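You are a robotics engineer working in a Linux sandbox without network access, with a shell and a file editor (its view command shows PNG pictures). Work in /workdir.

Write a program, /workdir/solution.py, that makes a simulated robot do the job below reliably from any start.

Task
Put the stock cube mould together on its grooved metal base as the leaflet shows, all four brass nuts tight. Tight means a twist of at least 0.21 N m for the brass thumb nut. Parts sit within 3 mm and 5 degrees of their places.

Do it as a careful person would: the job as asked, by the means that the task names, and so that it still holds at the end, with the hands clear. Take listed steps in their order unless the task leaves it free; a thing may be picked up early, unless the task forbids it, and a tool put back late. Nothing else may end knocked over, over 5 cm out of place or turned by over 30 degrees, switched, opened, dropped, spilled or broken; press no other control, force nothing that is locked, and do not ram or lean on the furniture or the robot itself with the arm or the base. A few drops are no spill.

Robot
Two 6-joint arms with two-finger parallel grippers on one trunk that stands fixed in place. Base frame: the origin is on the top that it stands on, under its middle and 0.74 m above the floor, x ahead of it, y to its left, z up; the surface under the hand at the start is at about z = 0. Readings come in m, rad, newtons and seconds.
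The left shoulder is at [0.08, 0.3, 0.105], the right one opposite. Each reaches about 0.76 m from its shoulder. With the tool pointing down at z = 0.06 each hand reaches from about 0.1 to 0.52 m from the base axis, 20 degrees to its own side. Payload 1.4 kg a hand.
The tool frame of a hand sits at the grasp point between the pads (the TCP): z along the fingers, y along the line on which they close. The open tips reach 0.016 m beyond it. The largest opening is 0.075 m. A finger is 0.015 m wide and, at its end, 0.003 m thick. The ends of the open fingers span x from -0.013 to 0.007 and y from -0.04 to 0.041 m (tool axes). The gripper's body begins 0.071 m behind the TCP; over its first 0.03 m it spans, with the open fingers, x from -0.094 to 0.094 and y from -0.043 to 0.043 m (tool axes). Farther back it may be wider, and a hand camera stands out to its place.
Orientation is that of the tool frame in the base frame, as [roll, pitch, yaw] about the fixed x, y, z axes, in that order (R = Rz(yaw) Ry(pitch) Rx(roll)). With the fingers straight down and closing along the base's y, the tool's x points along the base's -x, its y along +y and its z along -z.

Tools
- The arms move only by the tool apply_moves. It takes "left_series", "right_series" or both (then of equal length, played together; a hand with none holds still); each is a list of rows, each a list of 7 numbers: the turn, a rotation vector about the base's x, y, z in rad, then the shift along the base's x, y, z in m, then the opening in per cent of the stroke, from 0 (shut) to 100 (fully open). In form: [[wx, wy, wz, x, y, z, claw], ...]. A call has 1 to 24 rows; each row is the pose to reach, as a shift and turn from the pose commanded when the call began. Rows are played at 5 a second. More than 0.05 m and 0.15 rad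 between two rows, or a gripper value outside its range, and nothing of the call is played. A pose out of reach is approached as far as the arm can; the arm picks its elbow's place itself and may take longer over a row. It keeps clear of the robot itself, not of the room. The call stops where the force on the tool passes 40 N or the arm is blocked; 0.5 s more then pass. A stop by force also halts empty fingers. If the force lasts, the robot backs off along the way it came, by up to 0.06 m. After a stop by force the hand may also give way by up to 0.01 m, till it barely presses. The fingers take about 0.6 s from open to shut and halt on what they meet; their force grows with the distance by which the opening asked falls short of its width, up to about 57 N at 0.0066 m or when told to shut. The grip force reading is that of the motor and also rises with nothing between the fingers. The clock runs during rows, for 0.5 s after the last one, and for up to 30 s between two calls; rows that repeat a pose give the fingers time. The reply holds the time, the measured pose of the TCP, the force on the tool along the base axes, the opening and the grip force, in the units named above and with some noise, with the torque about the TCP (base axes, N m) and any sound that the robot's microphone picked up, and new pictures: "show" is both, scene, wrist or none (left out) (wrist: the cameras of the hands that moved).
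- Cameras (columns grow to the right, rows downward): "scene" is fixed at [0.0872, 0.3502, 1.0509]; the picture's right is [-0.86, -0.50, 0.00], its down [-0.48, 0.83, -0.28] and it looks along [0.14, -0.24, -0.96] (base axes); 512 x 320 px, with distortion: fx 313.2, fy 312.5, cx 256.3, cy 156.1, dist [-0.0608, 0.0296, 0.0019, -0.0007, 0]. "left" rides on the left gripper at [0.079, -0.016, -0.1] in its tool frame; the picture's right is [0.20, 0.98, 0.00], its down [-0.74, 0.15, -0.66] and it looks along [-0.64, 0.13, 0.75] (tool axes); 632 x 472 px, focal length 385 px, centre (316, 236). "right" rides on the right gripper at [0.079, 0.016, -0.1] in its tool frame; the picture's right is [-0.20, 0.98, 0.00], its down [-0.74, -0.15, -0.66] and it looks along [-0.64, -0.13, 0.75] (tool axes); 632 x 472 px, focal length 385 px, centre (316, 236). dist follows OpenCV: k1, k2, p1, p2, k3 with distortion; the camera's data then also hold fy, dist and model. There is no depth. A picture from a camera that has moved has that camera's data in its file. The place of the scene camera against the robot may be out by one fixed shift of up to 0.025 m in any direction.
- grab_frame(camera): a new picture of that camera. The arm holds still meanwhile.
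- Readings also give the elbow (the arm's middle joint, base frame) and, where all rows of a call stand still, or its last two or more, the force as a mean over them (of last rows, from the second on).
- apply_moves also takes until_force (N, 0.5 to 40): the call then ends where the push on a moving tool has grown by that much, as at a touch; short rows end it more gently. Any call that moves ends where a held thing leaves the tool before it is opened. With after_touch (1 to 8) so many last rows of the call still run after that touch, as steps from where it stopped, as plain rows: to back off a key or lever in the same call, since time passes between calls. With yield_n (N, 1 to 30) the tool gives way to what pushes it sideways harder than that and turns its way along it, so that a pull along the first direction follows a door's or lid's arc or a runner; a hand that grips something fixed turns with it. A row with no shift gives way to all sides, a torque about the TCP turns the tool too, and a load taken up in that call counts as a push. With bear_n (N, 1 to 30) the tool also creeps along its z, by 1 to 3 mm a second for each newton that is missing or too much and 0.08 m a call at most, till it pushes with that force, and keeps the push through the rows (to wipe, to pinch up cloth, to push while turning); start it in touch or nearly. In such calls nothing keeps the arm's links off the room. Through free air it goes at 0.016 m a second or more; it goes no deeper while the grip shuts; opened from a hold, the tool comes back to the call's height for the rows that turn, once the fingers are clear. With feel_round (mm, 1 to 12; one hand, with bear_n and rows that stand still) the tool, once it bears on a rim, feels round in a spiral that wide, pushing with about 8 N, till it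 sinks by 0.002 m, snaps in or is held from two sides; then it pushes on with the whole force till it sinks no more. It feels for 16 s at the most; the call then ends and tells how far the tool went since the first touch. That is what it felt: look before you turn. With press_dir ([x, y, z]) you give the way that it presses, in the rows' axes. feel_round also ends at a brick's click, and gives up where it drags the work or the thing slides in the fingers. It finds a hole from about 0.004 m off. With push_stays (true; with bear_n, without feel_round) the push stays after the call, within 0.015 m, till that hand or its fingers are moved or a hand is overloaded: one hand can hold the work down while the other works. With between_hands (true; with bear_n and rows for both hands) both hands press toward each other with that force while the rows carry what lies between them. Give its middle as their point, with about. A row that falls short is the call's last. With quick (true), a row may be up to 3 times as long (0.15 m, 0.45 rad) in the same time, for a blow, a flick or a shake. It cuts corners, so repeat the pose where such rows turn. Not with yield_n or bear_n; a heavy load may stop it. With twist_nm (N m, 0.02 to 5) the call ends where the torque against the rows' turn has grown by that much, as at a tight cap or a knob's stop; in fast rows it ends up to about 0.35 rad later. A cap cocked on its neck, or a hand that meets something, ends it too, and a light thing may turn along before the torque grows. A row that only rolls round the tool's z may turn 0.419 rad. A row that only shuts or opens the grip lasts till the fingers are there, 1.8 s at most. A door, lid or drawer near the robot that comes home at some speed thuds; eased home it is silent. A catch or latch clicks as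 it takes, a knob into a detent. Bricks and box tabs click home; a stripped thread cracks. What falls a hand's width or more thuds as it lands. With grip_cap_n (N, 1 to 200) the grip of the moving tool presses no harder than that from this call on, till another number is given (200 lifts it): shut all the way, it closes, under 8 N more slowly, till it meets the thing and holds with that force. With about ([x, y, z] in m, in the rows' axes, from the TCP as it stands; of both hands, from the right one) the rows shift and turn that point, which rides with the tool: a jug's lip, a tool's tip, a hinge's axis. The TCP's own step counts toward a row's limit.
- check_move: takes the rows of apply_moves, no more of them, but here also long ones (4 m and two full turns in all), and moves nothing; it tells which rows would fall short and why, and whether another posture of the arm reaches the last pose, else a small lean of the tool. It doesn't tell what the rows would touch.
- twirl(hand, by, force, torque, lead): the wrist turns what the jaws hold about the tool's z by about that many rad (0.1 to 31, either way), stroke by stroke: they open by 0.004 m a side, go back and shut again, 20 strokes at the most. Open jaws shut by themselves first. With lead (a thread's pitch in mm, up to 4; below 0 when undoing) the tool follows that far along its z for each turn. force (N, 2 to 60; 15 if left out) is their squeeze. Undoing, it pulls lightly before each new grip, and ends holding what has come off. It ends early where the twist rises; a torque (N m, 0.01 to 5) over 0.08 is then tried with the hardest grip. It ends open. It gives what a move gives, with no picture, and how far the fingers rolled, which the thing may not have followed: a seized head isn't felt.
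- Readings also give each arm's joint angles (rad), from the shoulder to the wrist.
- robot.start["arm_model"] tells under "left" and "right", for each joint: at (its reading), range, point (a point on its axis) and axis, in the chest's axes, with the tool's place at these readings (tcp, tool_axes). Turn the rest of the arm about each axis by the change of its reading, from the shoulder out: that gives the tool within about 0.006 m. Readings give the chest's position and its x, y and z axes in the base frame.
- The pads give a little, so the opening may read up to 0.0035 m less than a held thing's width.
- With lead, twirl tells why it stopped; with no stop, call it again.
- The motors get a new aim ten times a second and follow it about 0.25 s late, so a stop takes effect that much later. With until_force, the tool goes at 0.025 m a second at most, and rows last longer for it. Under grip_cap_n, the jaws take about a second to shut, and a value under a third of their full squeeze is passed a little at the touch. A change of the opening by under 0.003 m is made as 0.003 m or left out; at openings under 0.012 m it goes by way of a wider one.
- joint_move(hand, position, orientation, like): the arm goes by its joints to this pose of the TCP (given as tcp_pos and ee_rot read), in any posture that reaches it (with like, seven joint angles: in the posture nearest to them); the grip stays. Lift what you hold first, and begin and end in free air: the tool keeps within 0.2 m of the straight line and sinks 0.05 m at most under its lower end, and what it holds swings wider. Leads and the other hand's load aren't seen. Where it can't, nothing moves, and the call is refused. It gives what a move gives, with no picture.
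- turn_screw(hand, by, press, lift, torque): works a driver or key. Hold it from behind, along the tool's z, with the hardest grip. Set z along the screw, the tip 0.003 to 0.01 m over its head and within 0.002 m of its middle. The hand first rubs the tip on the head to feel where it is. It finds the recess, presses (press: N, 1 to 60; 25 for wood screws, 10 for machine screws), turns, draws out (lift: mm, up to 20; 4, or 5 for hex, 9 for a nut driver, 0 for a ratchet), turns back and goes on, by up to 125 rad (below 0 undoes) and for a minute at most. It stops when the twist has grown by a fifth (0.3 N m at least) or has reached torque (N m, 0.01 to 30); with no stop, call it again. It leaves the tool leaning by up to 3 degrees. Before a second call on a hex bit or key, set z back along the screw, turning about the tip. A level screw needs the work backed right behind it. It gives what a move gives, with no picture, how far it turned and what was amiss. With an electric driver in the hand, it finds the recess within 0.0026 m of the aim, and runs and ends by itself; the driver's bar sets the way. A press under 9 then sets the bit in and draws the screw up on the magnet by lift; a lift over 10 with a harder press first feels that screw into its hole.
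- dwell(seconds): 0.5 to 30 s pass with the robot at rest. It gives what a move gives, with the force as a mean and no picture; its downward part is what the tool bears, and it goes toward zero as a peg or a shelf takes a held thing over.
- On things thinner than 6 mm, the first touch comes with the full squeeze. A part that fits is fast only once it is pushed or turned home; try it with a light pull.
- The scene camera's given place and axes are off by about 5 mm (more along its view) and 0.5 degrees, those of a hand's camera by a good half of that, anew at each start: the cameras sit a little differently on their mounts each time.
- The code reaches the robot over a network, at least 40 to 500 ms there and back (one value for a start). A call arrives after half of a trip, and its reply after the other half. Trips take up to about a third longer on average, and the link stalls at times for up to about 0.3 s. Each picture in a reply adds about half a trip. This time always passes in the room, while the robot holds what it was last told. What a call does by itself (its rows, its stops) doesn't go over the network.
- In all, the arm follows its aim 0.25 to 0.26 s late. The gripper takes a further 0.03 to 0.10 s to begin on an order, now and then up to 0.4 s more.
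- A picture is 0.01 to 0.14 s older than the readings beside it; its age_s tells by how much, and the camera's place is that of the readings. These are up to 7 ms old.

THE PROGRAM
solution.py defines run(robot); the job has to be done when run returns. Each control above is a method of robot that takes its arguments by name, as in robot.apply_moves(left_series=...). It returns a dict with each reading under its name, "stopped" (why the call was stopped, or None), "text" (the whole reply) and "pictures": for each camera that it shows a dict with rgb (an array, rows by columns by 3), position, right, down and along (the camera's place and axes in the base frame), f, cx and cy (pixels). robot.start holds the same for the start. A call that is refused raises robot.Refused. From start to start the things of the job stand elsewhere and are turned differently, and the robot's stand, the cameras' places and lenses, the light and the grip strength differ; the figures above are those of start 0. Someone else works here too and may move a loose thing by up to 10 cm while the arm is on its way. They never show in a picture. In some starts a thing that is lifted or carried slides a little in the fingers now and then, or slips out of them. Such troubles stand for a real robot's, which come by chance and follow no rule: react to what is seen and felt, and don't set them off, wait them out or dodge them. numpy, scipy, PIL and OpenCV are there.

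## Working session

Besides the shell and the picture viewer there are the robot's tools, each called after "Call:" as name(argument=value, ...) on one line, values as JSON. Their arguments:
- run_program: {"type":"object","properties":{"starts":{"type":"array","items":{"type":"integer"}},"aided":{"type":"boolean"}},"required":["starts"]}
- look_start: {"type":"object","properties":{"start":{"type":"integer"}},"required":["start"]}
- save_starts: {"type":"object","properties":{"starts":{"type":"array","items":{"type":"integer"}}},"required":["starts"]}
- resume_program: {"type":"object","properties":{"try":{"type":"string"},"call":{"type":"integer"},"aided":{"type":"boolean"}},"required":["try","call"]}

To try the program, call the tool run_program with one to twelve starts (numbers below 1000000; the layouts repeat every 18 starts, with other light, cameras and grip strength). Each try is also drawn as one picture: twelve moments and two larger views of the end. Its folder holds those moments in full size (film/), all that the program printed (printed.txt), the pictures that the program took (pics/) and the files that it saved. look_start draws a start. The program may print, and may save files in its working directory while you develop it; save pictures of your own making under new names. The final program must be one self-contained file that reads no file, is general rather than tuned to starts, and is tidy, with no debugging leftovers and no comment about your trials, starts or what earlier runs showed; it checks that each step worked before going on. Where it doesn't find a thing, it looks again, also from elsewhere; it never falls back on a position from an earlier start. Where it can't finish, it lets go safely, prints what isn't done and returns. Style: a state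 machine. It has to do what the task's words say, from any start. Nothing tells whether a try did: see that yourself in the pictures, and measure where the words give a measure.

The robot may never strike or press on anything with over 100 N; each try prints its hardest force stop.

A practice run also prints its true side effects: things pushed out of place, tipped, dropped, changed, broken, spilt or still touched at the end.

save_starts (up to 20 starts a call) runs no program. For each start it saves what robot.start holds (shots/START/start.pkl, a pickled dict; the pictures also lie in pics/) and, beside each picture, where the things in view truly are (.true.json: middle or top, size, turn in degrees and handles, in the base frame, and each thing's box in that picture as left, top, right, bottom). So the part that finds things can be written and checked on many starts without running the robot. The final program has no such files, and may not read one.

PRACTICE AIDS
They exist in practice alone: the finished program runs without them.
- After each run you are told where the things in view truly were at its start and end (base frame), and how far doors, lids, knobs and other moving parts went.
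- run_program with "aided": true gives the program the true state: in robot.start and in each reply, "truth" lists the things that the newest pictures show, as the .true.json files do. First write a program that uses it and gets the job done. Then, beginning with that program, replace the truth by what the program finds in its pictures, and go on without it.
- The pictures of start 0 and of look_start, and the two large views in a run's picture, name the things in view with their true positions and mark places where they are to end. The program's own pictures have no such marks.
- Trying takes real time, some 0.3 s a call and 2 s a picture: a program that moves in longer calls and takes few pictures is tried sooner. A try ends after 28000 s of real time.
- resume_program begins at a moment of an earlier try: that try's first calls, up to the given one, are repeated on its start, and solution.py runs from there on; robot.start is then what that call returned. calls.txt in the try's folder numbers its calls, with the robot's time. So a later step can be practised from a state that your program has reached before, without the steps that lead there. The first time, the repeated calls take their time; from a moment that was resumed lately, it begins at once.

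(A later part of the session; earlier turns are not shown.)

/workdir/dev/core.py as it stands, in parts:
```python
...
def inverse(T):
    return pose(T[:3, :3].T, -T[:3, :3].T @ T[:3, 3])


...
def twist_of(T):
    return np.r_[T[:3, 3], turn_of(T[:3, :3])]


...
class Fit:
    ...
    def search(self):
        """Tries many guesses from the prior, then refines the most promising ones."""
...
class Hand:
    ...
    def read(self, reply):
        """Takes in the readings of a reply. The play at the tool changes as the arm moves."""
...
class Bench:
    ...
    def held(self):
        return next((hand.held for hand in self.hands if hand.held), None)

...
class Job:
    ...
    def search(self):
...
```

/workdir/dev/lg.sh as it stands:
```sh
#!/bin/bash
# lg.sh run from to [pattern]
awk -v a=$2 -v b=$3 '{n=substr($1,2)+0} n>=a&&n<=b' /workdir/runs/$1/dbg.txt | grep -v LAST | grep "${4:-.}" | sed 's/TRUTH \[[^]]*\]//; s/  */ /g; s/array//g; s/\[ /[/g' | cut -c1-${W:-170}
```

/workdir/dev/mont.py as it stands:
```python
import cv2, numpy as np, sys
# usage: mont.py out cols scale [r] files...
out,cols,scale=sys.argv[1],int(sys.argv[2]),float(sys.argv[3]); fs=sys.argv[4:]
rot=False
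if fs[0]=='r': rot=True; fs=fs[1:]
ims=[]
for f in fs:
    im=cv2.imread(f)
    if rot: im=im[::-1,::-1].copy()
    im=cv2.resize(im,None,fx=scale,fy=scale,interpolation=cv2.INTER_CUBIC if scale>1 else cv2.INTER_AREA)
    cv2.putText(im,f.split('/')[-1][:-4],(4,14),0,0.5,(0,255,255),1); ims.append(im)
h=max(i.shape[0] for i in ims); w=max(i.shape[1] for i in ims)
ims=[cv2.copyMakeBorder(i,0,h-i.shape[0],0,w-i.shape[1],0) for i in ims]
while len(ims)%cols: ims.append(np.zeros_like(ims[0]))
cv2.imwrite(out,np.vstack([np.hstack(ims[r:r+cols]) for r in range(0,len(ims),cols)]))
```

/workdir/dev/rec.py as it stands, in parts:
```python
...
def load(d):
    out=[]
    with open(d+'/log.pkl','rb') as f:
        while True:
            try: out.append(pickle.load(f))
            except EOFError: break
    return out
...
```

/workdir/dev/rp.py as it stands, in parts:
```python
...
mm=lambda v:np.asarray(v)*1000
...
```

View /workdir/runs/027_start195/film.png

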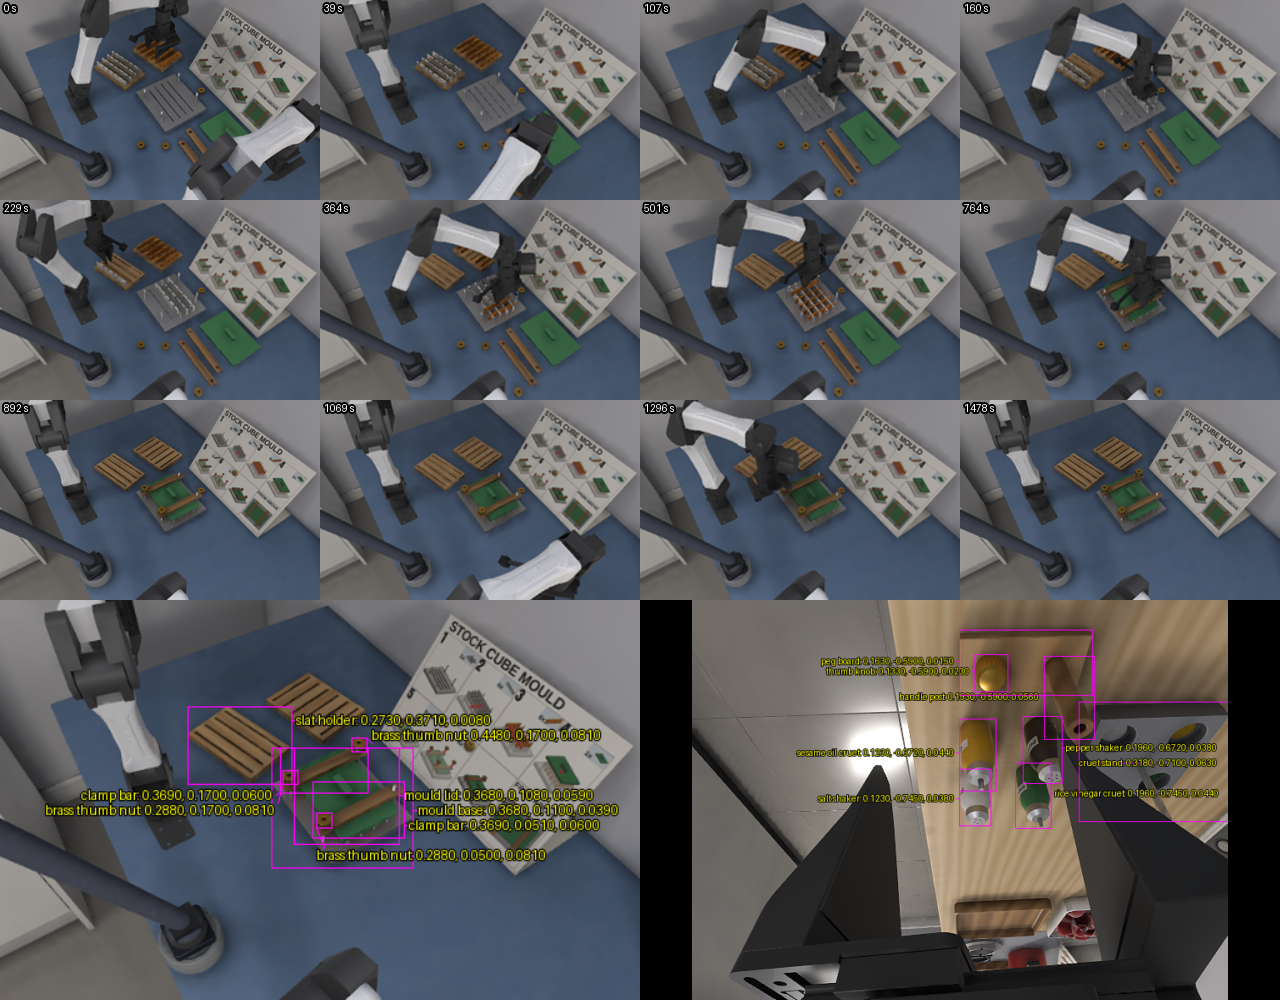

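```bash
cd /workdir; for r in 187 190; do grep "PLAN\|SETBACK\|HUNT\|LEAD\|FORGET" runs/027_start$r/dbg.txt | cut -c1-200 | sed 's/array//g; s/  */ /g' | head -20; echo; done
```

```text
[33] PLAN (0.33, 'right', 'long slat#12', 'tilt', 0.1, ([ 0., 0., 20.]), 'seat', '', '', ([ 0., -45., 12.])) 0.7s
[61] PLAN (0.3, 'right', 'long slat#13', 'tilt', 0.0, ([ 0., 0., 20.]), 'seat', '', '', ([ 0., -15., 12.])) 0.6s
[87] PLAN (0.3, 'right', 'long slat#11', 'tilt', 0.0, ([ 0., 0., 20.]), 'seat', '', '', ([ 0., 15., 12.])) 0.4s
[116] PLAN (0.32, 'right', 'long slat#10', 'tilt', 0.1, ([ 0., 0., 20.]), 'seat', '', '', ([ 0., 45., 12.])) 0.3s
[139] PLAN (2.0, 'right', 'cross slat#14', 'tilt', 0.5, ([-2., 0., 19.]), 'seat', '', '', ([-75., 0., 20.])) 0.3s
[154] SETBACK right arm: stopped in row 4 (right hand): the held thing left the tool; the commanded pose is now the measured one
[155] FORGET cross slat#14 [518.8 -1.8 37.2]
[171] HUNT cross slat#14 [518.8 -1.8] 14s ('mid [518. 0.6 20.9] x [96.3 26.8 -0.3] z [-3.9 14.9 98.8]', None, False, 'TRUTH [0.511, 0.016, 0.021] inbase [-222.2 94.6 21. ] yaw 17.0 tilt 11 [0
[171] PLAN (3.05, 'right', 'cross slat#15', 'tilt', 0.4, ([-32., 0., 19.]), 'seat', '', '', ([-75., 0., 20.])) 0.3s
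[204] PLAN (2.15, 'right', 'cross slat#14', 'tilt', 0.4, ([-32., 0., 19.]), 'seat', '', '', ([-45., 0., 20.])) 0.3s
[252] PLAN (2.45, 'right', 'cross slat#16', 'tilt', 0.6, ([-2., 0., 19.]), 'seat', '', '', ([-15., 0., 20.])) 0.2s
[288] PLAN (2.55, 'right', 'cross slat#17', 'tilt', 0.6, ([-2., 0., 19.]), 'seat', '', '', ([15., 0., 20.])) 0.2s
[320] PLAN (2.85, 'right', 'cross slat#18', 'tilt', 0.6, ([-32., 0., 19.]), 'seat', '', '', ([45., 0., 20.])) 0.4s
[376] SETBACK the cross slat doesn't go home
[380] SETBACK the cross slat isn't where it was
[380] FORGET cross slat#18 [ 398.1 -159.8 24.4]
[393] HUNT cross slat#18 [ 398.1 -159.8] 19s ('mid [ 397.8 -160.4 34.1] x [-99. 14.1 -0. ] z [ -0. 0. 100.]', 'base', False, 'TRUTH [0.394, -0.149, 0.034] inbase [-44.2 -1.4 34. ] yaw -6.0 ti
[393] PLAN (2.57, 'left', 'cross slat#19', 'tilt', 0.5, ([-32., 0., 19.]), 'seat', '', '', ([75., 0., 20.])) 0.1s
[446] PLAN (0.28, 'right', 'lid#1', 'tilt', 0.0, ([ 0., 0., 16.]), 'seat', '', '', ([ 0., 0., 41.])) 0.1s
[488] PLAN (0.51, 'right', 'bar#4', 'tilt', 0.0, ([0., 0., 4.]), 'seat', '', '', ([-60., 0., 54.])) 0.5s

[29] PLAN (0.62, 'right', 'long slat#13', 'tilt', 0.4, ([ 0., 0., 20.]), 'seat', '', '', ([ 0., -45., 12.])) 1.9s
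[57] PLAN (0.64, 'right', 'long slat#12', 'tilt', 0.5, ([ 0., 0., 20.]), 'seat', '', '', ([ 0., -15., 12.])) 0.6s
[82] PLAN (0.61, 'left', 'long slat#11', 'tilt', 0.4, ([ 0., 0., 20.]), 'seat', '', '', ([ 0., 15., 12.])) 0.4s
[109] PLAN (0.51, 'left', 'long slat#10', 'tilt', 0.3, ([ 0., 0., 20.]), 'seat', '', '', ([ 0., 45., 12.])) 0.3s
[130] PLAN (2.91, 'left', 'cross slat#19', 'tilt', 0.6, ([-32., 0., 19.]), 'seat', '', '', ([-75., 0., 20.])) 0.3s
[176] PLAN (2.34, 'left', 'cross slat#18', 'tilt', 0.5, ([-32., 0., 19.]), 'seat', '', '', ([-45., 0., 20.])) 0.3s
[235] SETBACK the cross slat doesn't go home
[239] SETBACK the cross slat isn't where it was
[239] FORGET cross slat#18 [ 385.3 -137.3 29.1]
[250] HUNT cross slat#18 [ 385.3 -137.3] 13s ('mid [ 381.6 -136.7 47.5] x [ 98.3 -18.2 -0.6] z [ 0.3 -1.4 100. ]', None, False, 'TRUTH [0.365, -0.136, 0.048] inbase [44.5 -6.1 48. ] yaw -12.0 til
[250] PLAN (1.18, 'right', 'cross slat#18', 'tilt', 0.1, ([-2., 0., 19.]), 'seat', '', '', ([-45., 0., 20.])) 0.1s
[279] PLAN (2.19, 'left', 'cross slat#17', 'tilt', 0.5, ([-2., 0., 19.]), 'seat', '', '', ([-15., 0., 20.])) 0.2s
[329] PLAN (1.7, 'left', 'cross slat#16', 'tilt', 0.4, ([-2., 0., 19.]), 'seat', '', '', ([15., 0., 20.])) 0.2s
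[361] PLAN (1.49, 'left', 'cross slat#15', 'tilt', 0.3, ([-2., 0., 19.]), 'seat', '', '', ([45., 0., 20.])) 0.1s
[391] PLAN (1.31, 'left', 'cross slat#14', 'tilt', 0.2, ([-2., 0., 19.]), 'seat', '', '', ([75., 0., 20.])) 0.1s
[429] PLAN (0.49, 'right', 'lid#1', 'tilt', 0.2, ([ 0., 0., 16.]), 'seat', '', '', ([ 0., 0., 41.])) 0.1s
[468] PLAN (0.66, 'right', 'bar#5', 'tilt', 0.1, ([0., 0., 4.]), 'seat', '', '', ([-60., 0., 54.])) 0.5s
[500] PLAN (1.26, 'right', 'bar#4', 'tilt', 0.3, ([0., 0., 4.]), 'seat', '', '', ([60., 0., 54.])) 1.1s
[530] PLAN (0.27, 'right', 'nut#6', 'tilt', 0.0, ([0., 0., 5.]), 'seat', '', '', ([-60., 80., 73.])) 1.3s
[550] PLAN (0.32, 'right', 'nut#9', 'tilt', 0.2, ([0., 0., 5.]), 'seat', '', '', ([60., 80., 73.])) 0.9s
```

```bash
cd /workdir; W=200 dev/lg.sh 027_start187 332 381; echo; W=200 dev/lg.sh 027_start190 188 239 "rel\|SETB\|trace"
```

```text
[332] obs r OK c408:0.82 c74:0.74 | c407:0.83 c74:0.74 0.6s F [0.8 0.9 1.4] op 16.2
[334] settle 2 [1. 0.9 1.6 2.9 -3. 0.8]
[335] obs r OK c389:0.85 c77:0.84 0.6s F [-2. -3. -0.6] op 16.2
[336] open 0 -> 0.0042 50.1 F [1.5 0.6 0.5] T [0. 40. 0.]
[336] STATE carry 880s
[337] go [0.3 0.7 -1. -4.3 4.4 0.1] F [-4.4 -6. -3.5]
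[338] obs r OK c40:0.79 | c39:0.85 0.6s F [-2.4 -4.7 -1.9] op 4.2
[338] rel [46.7 293.5 28.3 3.5 3.5 409.8] inbase [-333.9 44.6 63. ] yaw 17.0 tilt 1 [0.048, 0.077]
[339] travel right [1.6 2. 2.7 5. -0.9 0.9]
[340] obs r OK b1227:0.77 c39:0.66 | b1223:0.77 c39:0.76 0.9s F [0.7 0.3 1.7] op 4.2
[340] POOR cross rack#2:90:0.39
[340] rel [-1.4 -3.2 62. -6. 4.9 2.9] inbase [-42.1 -2.1 96. ] yaw -6.0 tilt 1 [0.082, 0.111]
[340] STATE fit 892s
[341] go [0.4 -0.8 -2.5 0. -1.8 0.3] F [-0.7 -1.2 0.2]
[342] obs r OK b1160:0.75 c39:0.89 | b1160:0.76 c40:0.88 1.1s F [0.6 -0.6 0.9] op 4.2
[342] POOR cross rack#2:88:0.37
[342] rel [-0.5 0.6 37. 1. 3. -0.2] inbase [-45.2 -1.5 71. ] yaw -7.0 tilt 1 [0.056, 0.086]
[343] settle 1 [0.7 -0.5 -0.6 -1.7 -2.2 0.1]
[344] obs r OK b1142:0.76 c39:0.87 | b1141:0.76 c39:0.87 0.7s F [-0.1 -0.1 1.5] op 4.2
[344] POOR cross rack#2:87:0.34
[344] rel [-0.9 0.4 34.4 2.6 3.5 -0.2] inbase [-45.2 -1.5 69. ] yaw -7.0 tilt 1 [0.054, 0.083]
[345] go [0. -0.8 0.6 -2.5 0.8 -1.6] F [1.4 1.3 2. ]
[346] step [0.2 -0.7 0.4 -2.5 1.8 -1.6] F [0.5 0.2 1.3] T [-10. 50. -20.] inbase [-45.3 -0.5 59. ] yaw -6.0 tilt 1 [0.043, 0.074] 
[347] step [0.1 -0.8 0.2 -3.6 3.8 -2.1] F [-0.1 -0.4 1.2] T [20. 20. -10.] inbase [-45.3 -0.5 54. ] yaw -6.0 tilt 1 [0.038, 0.069] 
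[348] obs r OK b1036:0.73 c32:0.80 | b1038:0.73 c32:0.81 0.9s F [0.2 0.2 1.3] op 4.2
[348] POOR cross rack#2:86:0.28
[348] rel [0.1 0.8 19.4 3.9 -4.1 2. ] inbase [-45.3 -0.5 54. ] yaw -6.0 tilt 1 [0.038, 0.069]
[349] step [-0.1 -0.7 -0.6 0.3 -0.8 -2.2] F [-0.3 1.2 1.3] T [-40. 70. 10.] inbase [-45.3 -0.5 49. ] yaw -6.0 tilt 1 [0.034, 0.064] 
[350] step [-0.1 -0.5 -0.2 -0.9 3.1 -2.3] F [0.1 0.4 1.2] T [10. 0. -40.] inbase [-45.3 -0.5 45. ] yaw -6.0 tilt 1 [0.03, 0.06] 
[351] step [-0.1 -0.5 -0.6 -0.2 2.7 -2.4] F [-0.9 -0.9 1.1] T [40. 90. -60.] inbase [-45.3 -0.5 41. ] yaw -6.0 tilt 1 [0.026, 0.056] 
[352] obs r OK b965:0.73 c26:0.74 | b967:0.73 c26:0.79 0.8s F [0.3 -0.6 2. ] op 4.2
[352] POOR cross rack#2:84:0.27
[352] rel [0.1 0.7 7. 0.6 -3.1 1.4] inbase [-45.3 -0.5 41. ] yaw -6.0 tilt 1 [0.026, 0.056]
[353] step [-0.7 0.1 -4.2 -2.7 1. 1.3] F [-2.1 -0.2 6.3] T [30. 170. -30.] inbase [-45.4 0.5 41. ] yaw -6.0 tilt 1 [0.026, 0.056] 
[354] obs r OK b962:0.73 c26:0.75 | b963:0.72 c26:0.80 0.6s F [-0.2 -0.8 4.8] op 4.2
[354] POOR cross rack#2:84:0.28
[354] rel [0.5 0.7 6.8 3.7 -0.9 -0.4] inbase [-45.4 0.5 41. ] yaw -6.0 tilt 1 [0.026, 0.056]
[355] trace [0.8 -0.5 -3. -6.4 6.2 -2.3] F [0.2 0.6 1.4] T [-50. 120. -10.] inbase [-45.3 -0.5 40. ] yaw -6.0 tilt 1 [0.025, 0.055] 
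[356] step [0.7 -0.5 -3.9 -5.9 5.2 -1.9] F [-3.6 0.8 6.9] T [10. 150. -40.] inbase [-44.3 -0.4 40. ] yaw -6.0 tilt 1 [0.025, 0.055] 
[357] obs r OK b950:0.73 c29:0.78 | b945:0.73 c29:0.82 0.8s F [-2.6 -0.2 6.8] op 4.2
[357] POOR cross rack#2:84:0.26 long slat#10:126:0.56
[357] rel [-0.3 0.1 5.7 5.7 -5.5 0.7] inbase [-44.3 -0.4 40. ] yaw -6.0 tilt 1 [0.025, 0.055]
[358] trace [0.4 -0.3 -3.6 -3.7 3.9 -1.1] F [0.9 0.1 2.1] T [-20. 90. -40.] inbase [-45.3 -0.5 40. ] yaw -6.0 tilt 1 [0.025, 0.055] 
[359] step [0.4 -0.2 -4. -3.6 2.7 0.2] F [-1. 0. 5.6] T [10. 110. -60.] inbase [-45.3 -0.5 40. ] yaw -6.0 tilt 1 [0.025, 0.055] 
[360] obs r OK b950:0.72 c29:0.79 | b950:0.72 c30:0.84 0.9s F [-2. -0.5 5.1] op 4.2
[360] POOR cross rack#2:84:0.23 long slat#10:129:0.56
[360] rel [-0.3 0.1 5.6 2.7 -3.3 -0. ] inbase [-45.3 -0.5 40. ] yaw -6.0 tilt 1 [0.025, 0.055]
[361] trace [0.6 0. -3.9 -4.2 6. -0.1] F [1.2 0.2 2.9] T [-60. 130. -20.] inbase [-45.3 -0.5 40. ] yaw -6.0 tilt 1 [0.025, 0.055] 
[362] step [0.4 -0.2 -4.3 -4.8 6.7 -0.4] F [-3.1 -0.3 6.2] T [20. 120. -70.] inbase [-45.3 -0.5 40. ] yaw -6.0 tilt 1 [0.025, 0.055] 
[363] obs r OK b949:0.71 c29:0.78 | b947:0.71 c28:0.82 0.7s F [-2. -0.7 6.1] op 4.2
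[363] POOR cross rack#2:84:0.25 long slat#10:128:0.54 long slat#12:93:0.57
[363] rel [-0.2 0.3 5.5 6.4 -4.5 0.3] inbase [-45.3 -0.5 40. ] yaw -6.0 tilt 1 [0.025, 0.055]
[364] obs r OK b946:0.72 c29:0.79 | b954:0.67 c29:0.83 0.6s F [-1.3 -0.3 5.3] op 4.2
[364] POOR cross rack#2:84:0.24 long slat#10:128:0.54 long slat#12:92:0.59
[364] rel [-0.1 0.3 5.5 6.4 -4.5 0.4] inbase [-45.3 -0.5 40. ] yaw -6.0 tilt 1 [0.025, 0.055]
[365] step [0.1 -0.3 -4.7 -5.6 5.9 -1.1] F [-1.5 0.5 6.6] T [20. 280. -80.] inbase [-45.3 -0.5 40. ] yaw -7.0 tilt 1 [0.025, 0.055] 
[366] obs r OK b948:0.72 c29:0.78 | b948:0.71 c29:0.83 0.6s F [-1.4 0.3 6.6] op 4.2
[366] POOR cross rack#2:84:0.25 long slat#10:129:0.56 long slat#12:93:0.56
[366] rel [-0.1 0.3 5.5 6.1 -4.9 0.6] inbase [-45.3 -0.5 40. ] yaw -7.0 tilt 1 [0.025, 0.055]
[367] trace [0.2 -0.1 -3.6 -3.9 3.8 -0.7] F [1. 1.6 3. ] T [-20. 180. -20.] inbase [-45.3 -0.5 40. ] yaw -6.0 tilt 1 [0.025, 0.055] 
[368] step [0.4 -0.2 -4.2 -1.5 3.3 -1.4] F [-2.7 -1.2 5.8] T [50. 220. -10.] inbase [-45.3 -0.5 40. ] yaw -6.0 tilt 1 [0.025, 0.055] 
[369] obs r OK b952:0.72 c29:0.80 | b951:0.72 c29:0.82 0.7s F [-2. -0.6 6.2] op 4.2
[369] POOR cross rack#2:84:0.23 long slat#10:128:0.55 long slat#12:93:0.60
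[369] rel [-0.1 0.2 5.5 1.6 -4.4 0.8] inbase [-45.3 -0.5 40. ] yaw -6.0 tilt 1 [0.025, 0.055]
[370] trace [0.4 -0.3 -4.2 -4.9 8.5 -1.6] F [1.5 0.5 2.6] T [-30. 160. 20.] inbase [-45.3 -0.5 40. ] yaw -6.0 tilt 1 [0.025, 0.055] 
[371] step [0.2 0.5 -3.3 -3.9 6.2 0.8] F [-2.9 0.4 4.5] T [-60. 120. -50.] inbase [-45.3 -0.5 40. ] yaw -6.0 tilt 1 [0.025, 0.055] 
[372] obs r OK b947:0.70 c27:0.80 | b952:0.67 c29:0.81 0.7s F [-1.5 0.2 4.3] op 4.2
[372] POOR base#0:134:0.57 long slat#10:126:0.55 long slat#12:90:0.52
[372] rel [0.1 0.3 5.3 6.7 -5.4 -0.2] inbase [-45.3 -0.5 40. ] yaw -6.0 tilt 1 [0.025, 0.055]
[373] trace [0.4 0.1 -3.6 -6.8 7.7 0.4] F [1.6 0. 2.8] T [-40. 100. 40.] inbase [-44.3 -0.4 40. ] yaw -7.0 tilt 1 [0.025, 0.055] 
[374] step [0.6 -0.3 -3.9 -6.3 7.4 -1.2] F [-1. -0.2 5.1] T [-60. 120. 30.] inbase [-44.2 -1.4 40. ] yaw -7.0 tilt 1 [0.025, 0.055] 
[375] obs r OK b944:0.71 c29:0.80 | b955:0.68 c29:0.82 0.7s F [-1.2 -0.7 4.2] op 4.2
[375] POOR base#0:134:0.56 long slat#10:128:0.59 long slat#12:92:0.54
[375] rel [0.1 0.1 5.4 6.4 -7. 0.1] inbase [-44.2 -1.4 40. ] yaw -7.0 tilt 1 [0.025, 0.055]
[376] obs r OK b943:0.71 c29:0.82 | b947:0.64 c29:0.84 0.6s F [-0.5 -1.2 3.6] op 4.2
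[376] POOR cross rack#2:84:0.26 long slat#10:128:0.56 long slat#12:91:0.50
[376] rel [0.2 0.1 5.3 6.5 -7.2 -0.3] inbase [-44.2 -1.4 40. ] yaw -7.0 tilt 1 [0.025, 0.055]
[376] SETBACK the cross slat doesn't go home
[376] STATE recover 1071s
[376] STATE release 1071s
[378] open 0.016 -> 0.0162 0.1 F [0.2 -0.3 1.3] T [-80. 30. 30.]
[379] go [-0.7 -1.1 1. -5.5 9. -2.1] F [-0.4 -0.5 -2.3]
[379] STATE inspect 1079s
[380] obs r OK b1222:0.74 c104:0.73 | b1222:0.74 c103:0.73 0.8s F [-0.1 0.4 -0.6] op 16.2
[380] POOR cross rack#2:88:0.35
[380] SETBACK the cross slat isn't where it was
[380] STATE recover 1081s
[380] FORGET cross slat#18 [398.1 -159.8 24.4]
[381] go [0.2 -1. -0.1 1.1 -0.8 -2.2] F [-0.5 0.1 -2.1]
[381] STATE choose 1083s
[381] STATE search 1083s

[188] rel [42.2 296.6 24.6 -9.3 6.9 -238.1] inbase [-253.5 40. 62. ] yaw -26.0 tilt 1 [0.048, 0.076]
[190] rel [2.2 -0.2 63.6 -7.8 17.3 -8. ] inbase [44.8 -3. 102. ] yaw -12.0 tilt 1 [0.087, 0.116]
[192] rel [0.4 0.5 29.6 6.7 7.9 1.1] inbase [44.3 -5.2 68. ] yaw -12.0 tilt 1 [0.053, 0.082]
[196] rel [-0.2 -0.8 31.1 1.9 -4.8 -0.9] inbase [45.7 -6.9 69. ] yaw -12.0 tilt 1 [0.054, 0.084]
[200] rel [-0.9 -0.1 35.3 3.5 -4.9 -2. ] inbase [45. -8.1 74. ] yaw -12.0 tilt 1 [0.059, 0.088]
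[209] rel [-0.8 0.3 13.2 5.7 1.8 -4. ] inbase [44.7 -7.1 52. ] yaw -12.0 tilt 1 [0.037, 0.066]
[213] rel [0.3 -0.1 9.4 -0.8 -4.5 -0.5] inbase [44.7 -7.1 48. ] yaw -12.0 tilt 1 [0.033, 0.062]
[214] trace [0.3 -0.5 -3.9 5.5 0.2 4.2] F [0.2 -5.2 3. ] T [50. 10. 10.] inbase [44.7 -7.1 48. ] yaw -12.0 tilt 0 [0.034, 0.062] 
[216] rel [0.6 -0.1 9.4 -5.2 -6.7 0.1] inbase [44.5 -6.1 48. ] yaw -12.0 tilt 0 [0.033, 0.062]
[217] trace [-1.4 1.2 -3.9 5.8 5.8 1.2] F [0.1 -0.7 1.8] T [10. 20. 10.] inbase [45.3 -4.9 48. ] yaw -12.0 tilt 0 [0.033, 0.062] 
[219] rel [2.4 -0. 9.1 -5.6 -7.6 1.4] inbase [45.3 -4.9 48. ] yaw -12.0 tilt 0 [0.033, 0.062]
[220] trace [-2. -0.2 -3.4 3.9 7.1 0.7] F [3.1 -6.1 3.1] T [50. 80. 0.] inbase [45.5 -5.9 48. ] yaw -12.0 tilt 1 [0.033, 0.062] 
[222] rel [1.8 0.1 9.2 -0.2 -9. 0.3] inbase [44.5 -6.1 48. ] yaw -12.0 tilt 1 [0.033, 0.062]
[223] rel [2. 0.1 9.2 0.1 -10.9 -0.1] inbase [44.5 -6.1 48. ] yaw -12.0 tilt 1 [0.033, 0.062]
[225] rel [1.7 0.1 9. 1.8 -8.8 -0.1] inbase [44.5 -6.1 48. ] yaw -12.0 tilt 0 [0.034, 0.062]
[226] trace [-0.6 -0.3 -3.9 1.3 7.9 2.7] F [1.4 -2.6 2.7] T [50. 20. -10.] inbase [44.7 -7.1 48. ] yaw -12.0 tilt 0 [0.034, 0.062] 
[228] rel [0.8 0. 8.7 -1.2 -5.8 0.4] inbase [44.7 -7.1 48. ] yaw -12.0 tilt 0 [0.034, 0.062]
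[229] trace [0. -0.2 -3.7 5.7 4.8 2.2] F [0.4 -0.8 0.3] T [0. 10. 10.] inbase [44.7 -7.1 48. ] yaw -12.0 tilt 0 [0.034, 0.062] 
[231] rel [0.6 -0.1 8.6 -6.3 -5.4 -0.5] inbase [44.7 -7.1 48. ] yaw -12.0 tilt 0 [0.034, 0.062]
[232] trace [-0.6 0.1 -3.3 6.7 5. 2.9] F [1.3 -3.6 2.5] T [-10. -20. 20.] inbase [44.5 -6.1 48. ] yaw -12.0 tilt 0 [0.034, 0.062] 
[234] rel [1.7 0. 8.7 -5.5 -8.4 0.3] inbase [44.5 -6.1 48. ] yaw -12.0 tilt 0 [0.034, 0.062]
[235] rel [1.7 0. 8.7 -5.7 -8.4 0.2] inbase [44.5 -6.1 48. ] yaw -12.0 tilt 0 [0.034, 0.062]
[235] SETBACK the cross slat doesn't go home
[235] STATE release 727s
[239] SETBACK the cross slat isn't where it was
```

```bash
cd /workdir; ls runs | tr '\n' ' '; cat > dev/es.py <<'E'
"""Error of the believed held-part position against truth, at the last look over the gate."""
import sys,re,glob,numpy as np
H={'long slat':18,'cross slat':14,'bar':6,'nut':8,'lid':17.5}
GATE={"long slat": 16, "cross slat": 34, "lid": 12, "bar": 30, "nut": 10}
def vec(s): return np.array([float(x) for x in s.replace(',',' ').split()])
rows=[]
for pat in sys.argv[1:]:
  for f in sorted(glob.glob(f'/workdir/runs/{pat}*/dbg.txt')):
    cur=None
    for l in open(f):
        m=re.search(r"^\[(\d+)\] PLAN \(([\d.]+), '(\w+)', '([a-z ]+)#\d+', 'tilt', ([-\d.]+), array\(\[(.*?)\]\), 'seat'.*array\(\[(.*?)\]\)",l)
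        if 'PLAN' in l:
            cur=m and dict(run=f.split('/')[-2],n=int(m[1]),cost=float(m[2]),side=m[3],kind=m[4],tilt=float(m[5]),place=vec(m[6])[0],seat=vec(m[7]),errs=[],traces=0,fail=0)
            if cur: rows.append(cur)
        m=re.search(r"rel \[(.*?)\] TRUTH .* inbase \[(.*?)\]",l)
        if m and cur:
            rel,tr=vec(m[1]),vec(m[2])-cur['seat']-(0,0,H[cur['kind']])
            if rel[2]<GATE[cur['kind']]+6 and np.hypot(*rel[:2])<6 and np.hypot(*tr[:2])<25: cur['errs'].append((np.hypot(*tr[:2]),np.hypot(*rel[:2]),tr[2]-rel[2],tr[0],tr[1],rel[2]))
        if cur and '  trace' in l: cur['traces']+=1
        if cur and 'go home' in l: cur['fail']+=1
if __name__=='__main__':
  for kind in H:
    print(kind)
    for lo,hi in ((-1,.15),(.15,.35),(.35,.45),(.45,.55),(.55,1)):
        R=[r for r in rows if r['kind']==kind and lo<r['tilt']<=hi and r['errs']]
        if not R: continue
        e=np.array([([x for x in r['errs'] if x[5]>GATE[kind]-5] or r['errs'])[-1] for r in R])
        print(f'  tilt {lo}..{hi} n={len(R)} side rms {np.sqrt((e[:,0]**2).mean()):.1f} max {e[:,0].max():.1f}  dz mean {e[:,2].mean():.1f} sd {e[:,2].std():.1f} max {np.abs(e[:,2]).max():.1f} traces {np.mean([r["traces"] for r in R]):.1f} fails {sum(r["fail"] for r in R)}')
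  for r in rows:
    if r['errs']:
        e=([x for x in r['errs'] if x[5]>GATE[r['kind']]-5] or r['errs'])[-1]
        if e[0]-e[1]>2.8 or abs(e[2])>2.5 or r['fail']: print(r['run'],r['n'],r['kind'],r['side'],r['tilt'],r['place'],r['cost'],np.round(e,1),r['traces'],r['fail'])
E
python3 dev/es.py 02
```

```text
002_start1 003_start0 004_start0 005_start1 006_start0 007_start0 008_start0 009_start0 010_start0 011_start0 012_start0 013_start0 013_start1 013_start2 013_start3 013_start4 013_start5 013_start6 013_start7 013_start8 014_start0 014_start7 015_start0 016_start0 017_start0 017_start1 017_start2 017_start3 018_start9 019_start0 019_start1 019_start2 019_start3 019_start4 019_start5 020_start10 020_start11 020_start12 020_start2 020_start4 020_start5 020_start6 020_start7 020_start8 020_start9 022_start13 022_start16 022_start22 022_start26 023_start8 024_start8 025_start108 025_start109 025_start110 025_start111 025_start112 025_start113 025_start114 025_start115 025_start119 025_start121 025_start122 025_start123 026_start180 026_start181 026_start183 026_start184 026_start185 026_start186 026_start187 026_start188 026_start190 026_start194 026_start195 026_start197 027_start186 027_start187 027_start190 027_start195 027_start197 027_start213 long slat
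  tilt -1..0.15 n=14 side rms 2.2 max 3.5  dz mean -0.4 sd 0.5 max 1.1 traces 1.1 fails 0
  tilt 0.15..0.35 n=2 side rms 2.2 max 2.7  dz mean -0.9 sd 0.2 max 1.1 traces 1.0 fails 0
cross slat
  tilt -1..0.15 n=12 side rms 1.2 max 2.1  dz mean 0.8 sd 0.4 max 1.5 traces 0.8 fails 1
  tilt 0.15..0.35 n=8 side rms 1.2 max 1.7  dz mean 0.7 sd 0.4 max 1.2 traces 1.4 fails 0
  tilt 0.35..0.45 n=1 side rms 2.5 max 2.5  dz mean 0.9 sd 0.0 max 0.9 traces 1.0 fails 0
bar
  tilt -1..0.15 n=5 side rms 1.4 max 2.1  dz mean -0.6 sd 0.8 max 1.8 traces 1.2 fails 0
  tilt 0.15..0.35 n=1 side rms 3.4 max 3.4  dz mean -0.3 sd 0.0 max 0.3 traces 1.0 fails 0
  tilt 0.35..0.45 n=1 side rms 1.5 max 1.5  dz mean 0.1 sd 0.0 max 0.1 traces 2.0 fails 0
nut
  tilt -1..0.15 n=5 side rms 1.1 max 1.4  dz mean -0.3 sd 0.4 max 0.9 traces 0.6 fails 0
  tilt 0.45..0.55 n=1 side rms 1.0 max 1.0  dz mean 0.4 sd 0.0 max 0.4 traces 117.0 fails 0
  tilt 0.55..1 n=1 side rms 0.9 max 0.9  dz mean -0.5 sd 0.0 max 0.5 traces 0.0 fails 0
lid
  tilt -1..0.15 n=14 side rms 4.0 max 11.4  dz mean 1.0 sd 2.6 max 9.6 traces 2.8 fails 3
  tilt 0.15..0.35 n=5 side rms 1.6 max 2.2  dz mean 0.5 sd 0.4 max 1.0 traces 0.8 fails 0
  tilt 0.35..0.45 n=3 side rms 2.8 max 3.0  dz mean 0.3 sd 0.2 max 0.6 traces 12.0 fails 3
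  tilt 0.45..0.55 n=4 side rms 1.3 max 2.2  dz mean 0.0 sd 0.3 max 0.4 traces 4.2 fails 1
  tilt 0.55..1 n=5 side rms 2.0 max 3.2  dz mean 0.1 sd 0.4 max 0.6 traces 7.6 fails 3
025_start108 372 lid right 0.5 0.0 0.67 [1.  1.9 0.1 1.  0.1 9.4] 12 1
025_start110 375 lid right 0.6 0.0 1.49 [ 2.2  0.4 -0.6  2.  -1.  11.1] 12 1
025_start110 484 lid right 0.6 0.0 2.03 [ 1.4  2.1  0.2 -1.   1.   7.3] 12 1
025_start110 579 lid right 0.6 0.0 3.31 [ 3.2  1.7  0.2  3.  -1.1 11.3] 12 1
025_start112 391 lid right 0.0 0.0 0.36 [ 3.6  0.9  0.  -2.8 -2.3 12.5] 12 1
025_start112 517 lid right 0.0 0.0 1.16 [6.4 3.6 9.6 5.8 2.6 9.9] 1 0
025_start112 566 lid right 0.0 0.0 2.84 [11.4  3.7  4.2 10.6  4.1 12.3] 0 0
025_start114 565 lid right 0.0 0.0 0.22 [ 4.1  5.2  0.  -4.   1.1 13.5] 12 1
025_start114 661 lid right 0.0 0.0 0.13 [ 2.   2.9 -0.8  0.   2.  11.3] 12 1
025_start122 308 cross slat left 0.0 28.0 3.01 [ 0.6  0.3  0.4 -0.1  0.6 33.6] 6 1
025_start122 406 lid left 0.4 0.0 1.11 [ 3.   3.1  0.3  3.  -0.5 11.2] 12 1
025_start122 526 lid left 0.4 0.0 1.84 [ 2.2  2.1  0.6 -0.6  2.1  9.9] 12 1
025_start122 616 lid left 0.4 0.0 2.99 [3.  3.5 0.  0.5 3.  9.5] 12 1
```

```bash
cd /workdir; python3 - <<'E'
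import sys; sys.path.insert(0,'dev')
s=open('dev/es.py').read()
s=s.replace("rel,tr=vec(m[1]),vec(m[2])-cur['seat']-(0,0,H[cur['kind']])","rel,tr=vec(m[1]),min((vec(m[2])*(k,k,1)-cur['seat']-(0,0,H[cur['kind']]) for k in (1,-1)),key=np.linalg.norm)")
s=s.replace("if cur and '  trace' in l","if 'STATE inspect' in l: cur=None\n        if cur and '  trace' in l")
open('dev/es.py','w').write(s)
E
python3 dev/es.py 025 027 | grep -v "^025.* lid"
```

```text
long slat
  tilt -1..0.15 n=30 side rms 2.4 max 4.1  dz mean -0.2 sd 0.5 max 1.5 traces 1.1 fails 0
  tilt 0.15..0.35 n=6 side rms 2.4 max 3.9  dz mean -0.3 sd 0.7 max 1.7 traces 1.0 fails 0
  tilt 0.35..0.45 n=4 side rms 2.3 max 3.2  dz mean -0.3 sd 0.2 max 0.6 traces 1.0 fails 0
  tilt 0.45..0.55 n=2 side rms 2.7 max 3.0  dz mean 0.1 sd 0.0 max 0.2 traces 1.0 fails 0
  tilt 0.55..1 n=1 side rms 3.3 max 3.3  dz mean 0.7 sd 0.0 max 0.7 traces 1.0 fails 0
cross slat
  tilt -1..0.15 n=19 side rms 1.2 max 1.8  dz mean 0.7 sd 0.5 max 1.5 traces 0.9 fails 1
  tilt 0.15..0.35 n=8 side rms 1.8 max 2.8  dz mean 0.9 sd 0.5 max 2.1 traces 0.5 fails 0
  tilt 0.35..0.45 n=3 side rms 1.6 max 2.4  dz mean 0.9 sd 0.6 max 1.4 traces 0.7 fails 0
  tilt 0.45..0.55 n=5 side rms 4.2 max 8.1  dz mean 1.9 sd 1.7 max 4.7 traces 2.4 fails 1
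  tilt 0.55..1 n=9 side rms 2.2 max 4.2  dz mean 0.9 sd 0.8 max 2.3 traces 3.3 fails 3
bar
  tilt -1..0.15 n=7 side rms 1.9 max 3.1  dz mean -0.5 sd 0.7 max 1.8 traces 0.7 fails 0
  tilt 0.15..0.35 n=8 side rms 1.8 max 3.0  dz mean -0.1 sd 0.8 max 1.4 traces 0.9 fails 0
  tilt 0.55..1 n=1 side rms 0.6 max 0.6  dz mean 0.0 sd 0.0 max 0.0 traces 1.0 fails 0
nut
  tilt -1..0.15 n=5 side rms 1.5 max 2.0  dz mean 0.0 sd 0.9 max 1.1 traces 0.2 fails 0
  tilt 0.15..0.35 n=3 side rms 1.9 max 2.3  dz mean -0.1 sd 0.6 max 0.7 traces 0.3 fails 0
  tilt 0.35..0.45 n=2 side rms 0.5 max 0.6  dz mean 0.9 sd 0.2 max 1.1 traces 0.0 fails 0
  tilt 0.45..0.55 n=1 side rms 1.6 max 1.6  dz mean -0.4 sd 0.0 max 0.4 traces 1.0 fails 0
  tilt 0.55..1 n=3 side rms 0.6 max 0.9  dz mean -0.5 sd 0.3 max 0.9 traces 0.0 fails 0
lid
  tilt -1..0.15 n=9 side rms 4.8 max 11.4  dz mean 1.6 sd 3.1 max 9.6 traces 4.1 fails 3
  tilt 0.15..0.35 n=2 side rms 1.2 max 1.4  dz mean 0.5 sd 0.5 max 1.0 traces 0.5 fails 0
  tilt 0.35..0.45 n=3 side rms 2.8 max 3.0  dz mean 0.3 sd 0.2 max 0.6 traces 12.0 fails 3
  tilt 0.45..0.55 n=4 side rms 1.3 max 2.2  dz mean 0.0 sd 0.3 max 0.4 traces 4.2 fails 1
  tilt 0.55..1 n=4 side rms 2.2 max 3.2  dz mean 0.1 sd 0.4 max 0.6 traces 9.2 fails 3
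025_start110 230 cross slat left 0.6 -2.0 4.32 [ 2.5  0.6  0.7 -1.   2.3 31.3] 6 1
025_start114 524 cross slat right 0.6 -2.0 1.94 [1.  3.3 1.9 1.  0.3 3.1] 6 1
025_start122 308 cross slat left 0.0 28.0 3.01 [ 0.6  0.3  0.4 -0.1  0.6 33.6] 6 1
027_start187 252 cross slat right 0.6 -2.0 2.45 [ 4.2  0.2  2.3  0.4  4.2 35.7] 1 0
027_start187 320 cross slat right 0.6 -32.0 2.85 [ 1.5  1.   0.6  0.2  1.5 34.4] 6 1
027_start190 176 cross slat left 0.5 -32.0 2.34 [ 8.1  0.9  4.7  0.   8.1 35.3] 6 1
027_start190 279 cross slat left 0.5 -2.0 2.19 [ 2.7  1.4  3.1  0.   2.7 33.9] 3 0
```

```bash
cd /workdir; W=200 dev/lg.sh 027_start190 176 200; ls runs/027_start190/ov | awk '$1>="0177" && $1<="0201"' | tr '\n' ' '; O=runs/027_start190/ov; python3 dev/mont.py /tmp/m.png 2 0.85 $(ls $O | awk '$1>="0177" && $1<="0193"' | sed "s|^|$O/|" | tail -6)
```

```text
[176] obs l OK b990:0.76 c117:0.79 | b1000:0.76 c117:0.79 0.7s F [-1.1 3.8 -2.1] op 16.0
[176] INSPECT cross slat#19 [0. -0.1 -0.3 -1.8 0.5 1.1] inbase [75.2 -1.1 34. ] yaw -13.0 tilt 0 [0.02, 0.048]
[176] STATE progress 520s
[176] STATE choose 520s
[176] STATE consider 520s
[176] PLAN (2.34, 'left', 'cross slat#18', 'tilt', 0.5, ([-32., 0., 19.]), 'seat', '', '', ([-45., 0., 20.])) 0.3s
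[176] STATE pick 521s
[177] travel left [-0.4 -2.6 2.6 -3.2 6. -8.2]
[178] obs l OK c765:0.84 c111:0.75 | c765:0.84 c111:0.76 0.6s F [1.1 -0.6 1.7] op 16.0
[178] recount 765:0.84 742:0.71 775:0.68 -> 0.84
[179] go [0.1 0. -2.3 -3.2 6.2 -2.1] F [-1.1 0.1 1. ]
[180] obs l OK c695:0.86 c92:0.83 0.4s F [0.2 -0.1 1. ] op 16.0
[181] go [1. 0.8 2. 4.6 -1.5 6.1] F [2.3 -1. 0.5]
[182] obs l OK c600:0.87 c96:0.85 0.4s F [-0.1 -1.1 -0.1] op 16.0
[183] settle 1 [0.7 -0.8 1.4 5.4 -0.3 0.6]
[184] obs l OK c590:0.86 c82:0.80 | c590:0.85 c82:0.80 0.4s F [1. 0.2 -1.2] op 16.0
[185] settle 1 [0.4 -1.1 0.8 9.9 0.3 0.4]
[186] open 0 -> 0.004 53.2 F [3.1 -0.5 1.3] T [-10. 0. 20.]
[186] STATE carry 538s
[187] go [0.5 -0.4 -0.2 -0.3 0.6 0.7] F [0.5 0.1 -0.8]
[188] obs l OK c41:0.61 | c48:0.63 | c49:0.70 0.9s F [0.3 -0.1 -1.4] op 4.0
[188] rel [42.2 296.6 24.6 -9.3 6.9 -238.1] inbase [-253.5 40. 62. ] yaw -26.0 tilt 1 [0.048, 0.076]
[189] travel left [0.4 0.4 0.5 4. -1.7 3.9]
[190] obs l OK b1160:0.76 c51:0.62 | b1162:0.76 c43:0.78 1.1s F [-0.4 1.7 -0.8] op 4.0
[190] rel [2.2 -0.2 63.6 -7.8 17.3 -8. ] inbase [44.8 -3. 102. ] yaw -12.0 tilt 1 [0.087, 0.116]
[190] STATE fit 551s
[191] go [-0.1 0.1 3.2 -8.5 -9.5 -0.9] F [2. -4.8 0.7]
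[192] obs l OK b1047:0.76 c43:0.87 | b1047:0.76 c42:0.89 1.1s F [2.3 -4.8 0.8] op 4.0
[192] rel [0.4 0.5 29.6 6.7 7.9 1.1] inbase [44.3 -5.2 68. ] yaw -12.0 tilt 1 [0.053, 0.082]
[195] settle 3 [0.4 0.2 3.4 -3.9 2.7 -3.4]
[196] obs l OK b1043:0.76 c42:0.89 | b1041:0.76 c42:0.89 0.7s F [-0.6 1.7 -0.4] op 4.0
[196] rel [-0.2 -0.8 31.1 1.9 -4.8 -0.9] inbase [45.7 -6.9 69. ] yaw -12.0 tilt 1 [0.054, 0.084]
[199] settle 3 [1. 0.2 -1.5 -2.1 3.9 -0.2]
[200] obs l OK b1074:0.76 c42:0.86 | b1075:0.76 c48:0.76 0.6s F [-1.4 2.1 -1.2] op 4.0
[200] rel [-0.9 -0.1 35.3 3.5 -4.9 -2. ] inbase [45. -8.1 74. ] yaw -12.0 tilt 1 [0.059, 0.088]
0178.jpg 0180.jpg 0182.jpg 0184.jpg 0188.jpg 0190.jpg 0192.jpg 0196.jpg 0200.jpg 
```

View /tmp/m.png

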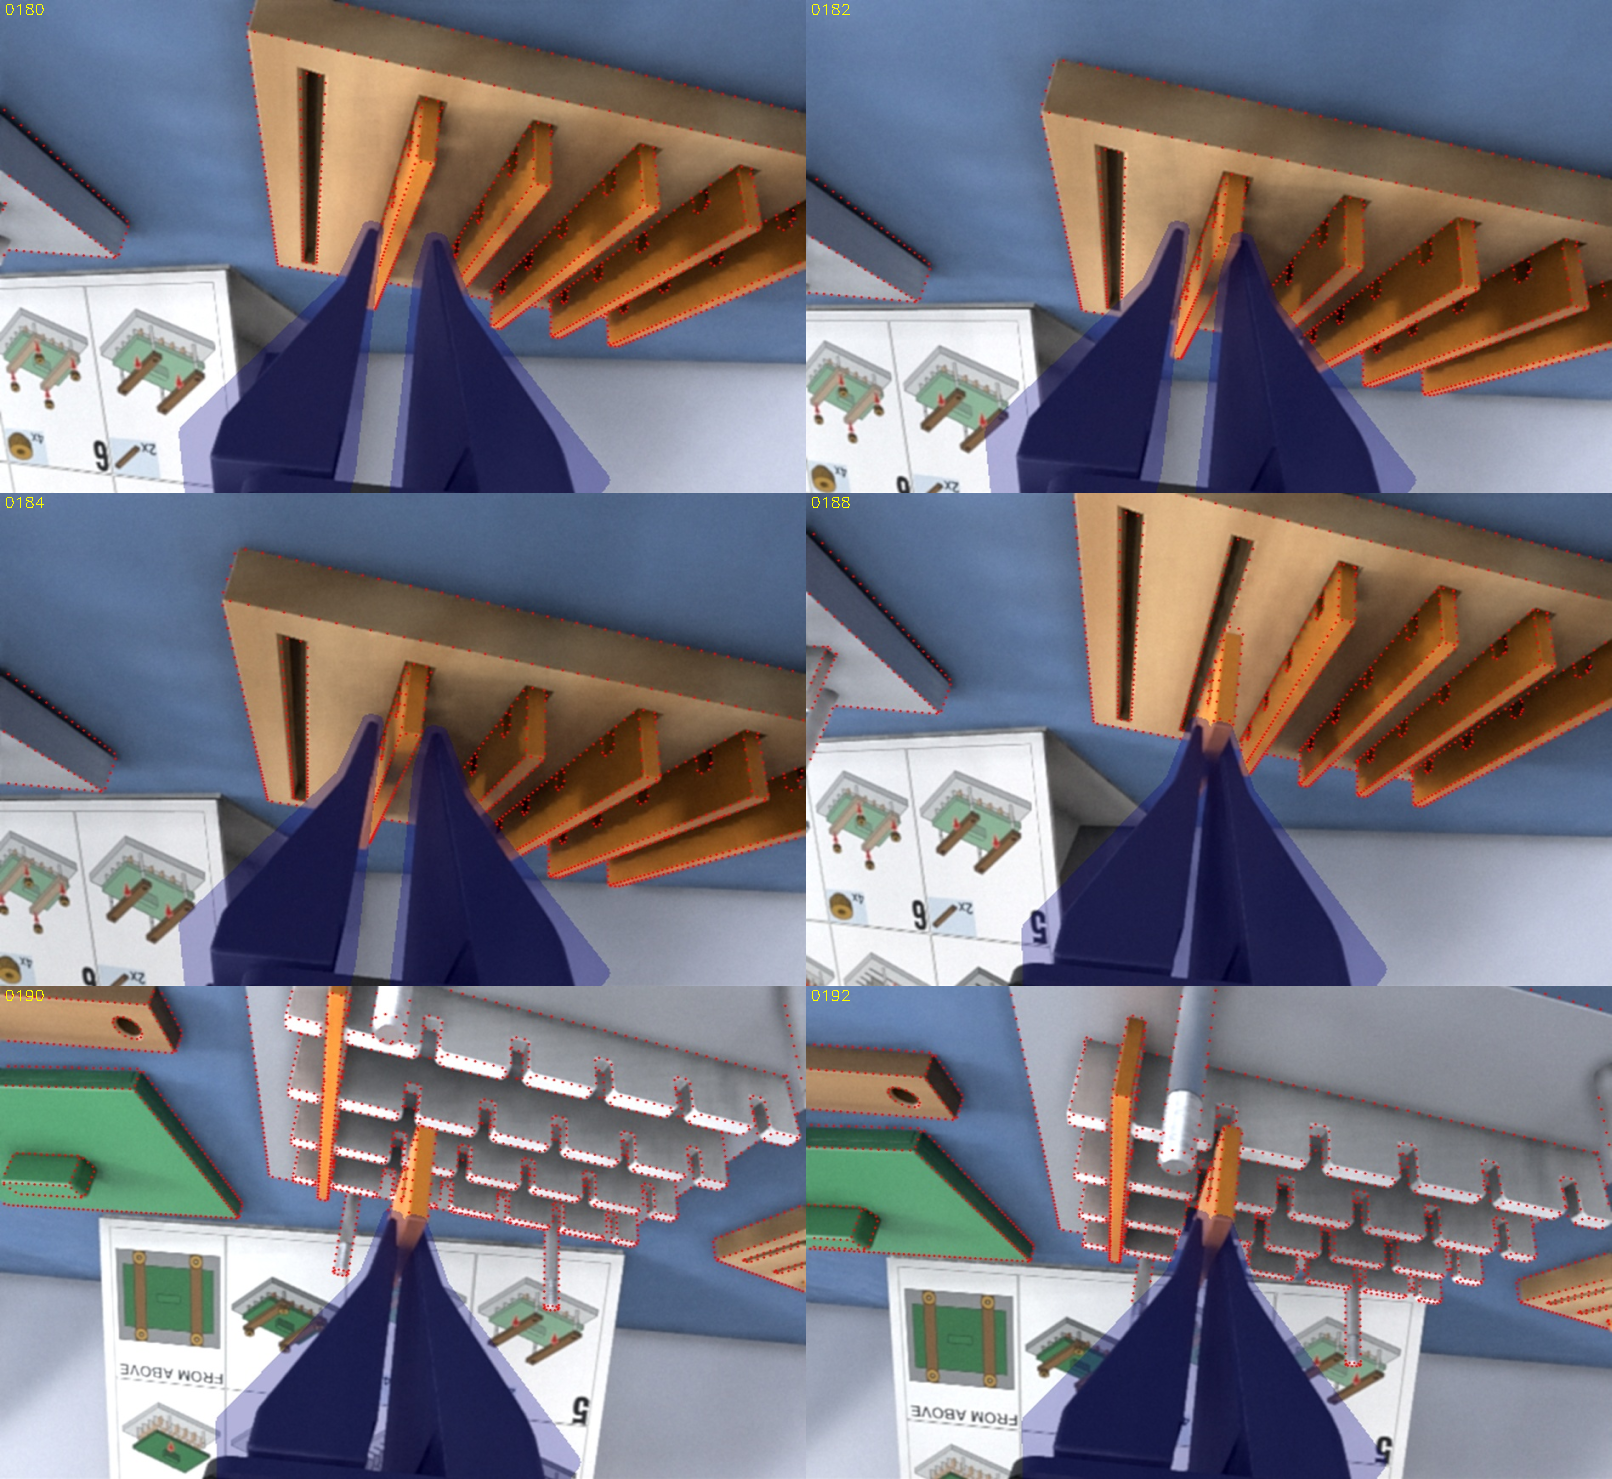

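```bash
cd /workdir; cat > dev/sl.py <<'E'
"""How the believed pose of each held part changes in the hand, from the checkpoints."""
import sys,re,glob; sys.path.insert(0,'/workdir/dev')
from rp import *
for pat in sys.argv[1:]:
  for f in sorted(glob.glob(f'/workdir/runs/{pat}*/dbg.txt')):
    d=f[:-8]; first=None; out=[]
    for l in open(f):
        m=re.search(r'^\[(\d+)\] STATE (\w+)',l)
        if not m or m[2] not in('carry','fit','release'): continue
        try: j=pickle.load(open(f'{d}/ck/{int(m[1]):04d}.pkl','rb'))
        except Exception as e: continue
        h=next((h for h in j.bench.hands if h.held),None)
        if not h: continue
        if m[2]=='carry': first=h.held.local; out=[]; n0=m[1]
        else:
            out.append(mm(twist_of(inverse(first)@h.held.local)))
            if m[2]=='release' and max(np.abs(o[:3]).max() for o in out)>2.2: print(d[14:],n0,h.held.kind,round(h.grip.tilt,1),*out)
E
OMP_NUM_THREADS=1 python3 dev/sl.py 025 027 | sed 's/  */ /g'
```

```text
025_start122 41 long slat 0.0 [ -0.1 0.3 -0.8 -3. -24. 2.7] [ 0.6 0.5 -3. 2.7 -10.8 -0.9]
027_start187 263 cross slat 0.6 [ 3.9 -1.7 -1. -2.8 -24.4 10.7] [ 4.6 -2. -2.2 1.5 -13.5 7.4]
027_start187 457 lid 0.0 [ 1.1 -0.3 -2.7 10.1 -5.1 -0.1] [ 1.4 -0.3 -2.9 9.9 -7.2 1.2]
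027_start190 186 cross slat 0.5 [ 3. -0.2 -3.1 -12.9 21.2 -18.9] [ 6.5 -0. -4.4 -17.9 -5.5 -21.1]
027_start190 290 cross slat 0.5 [ 2.1 0.3 -3.1 -22.8 13.8 -7.9] [ 2.2 0.4 -2.7 -25.1 7.4 -6.2]
027_start195 343 lid 0.5 [ 2.3 -0.3 0.1 -4.4 -0.6 2.6] [ 2.6 -0.4 -0.1 -5.9 -3.8 2.9]
027_start197 377 bar 0.2 [ 0.4 2.1 0.4 -9.4 8.8 0.1] [ 0.1 2.2 1.5 -7.5 24.6 -5.1]
```

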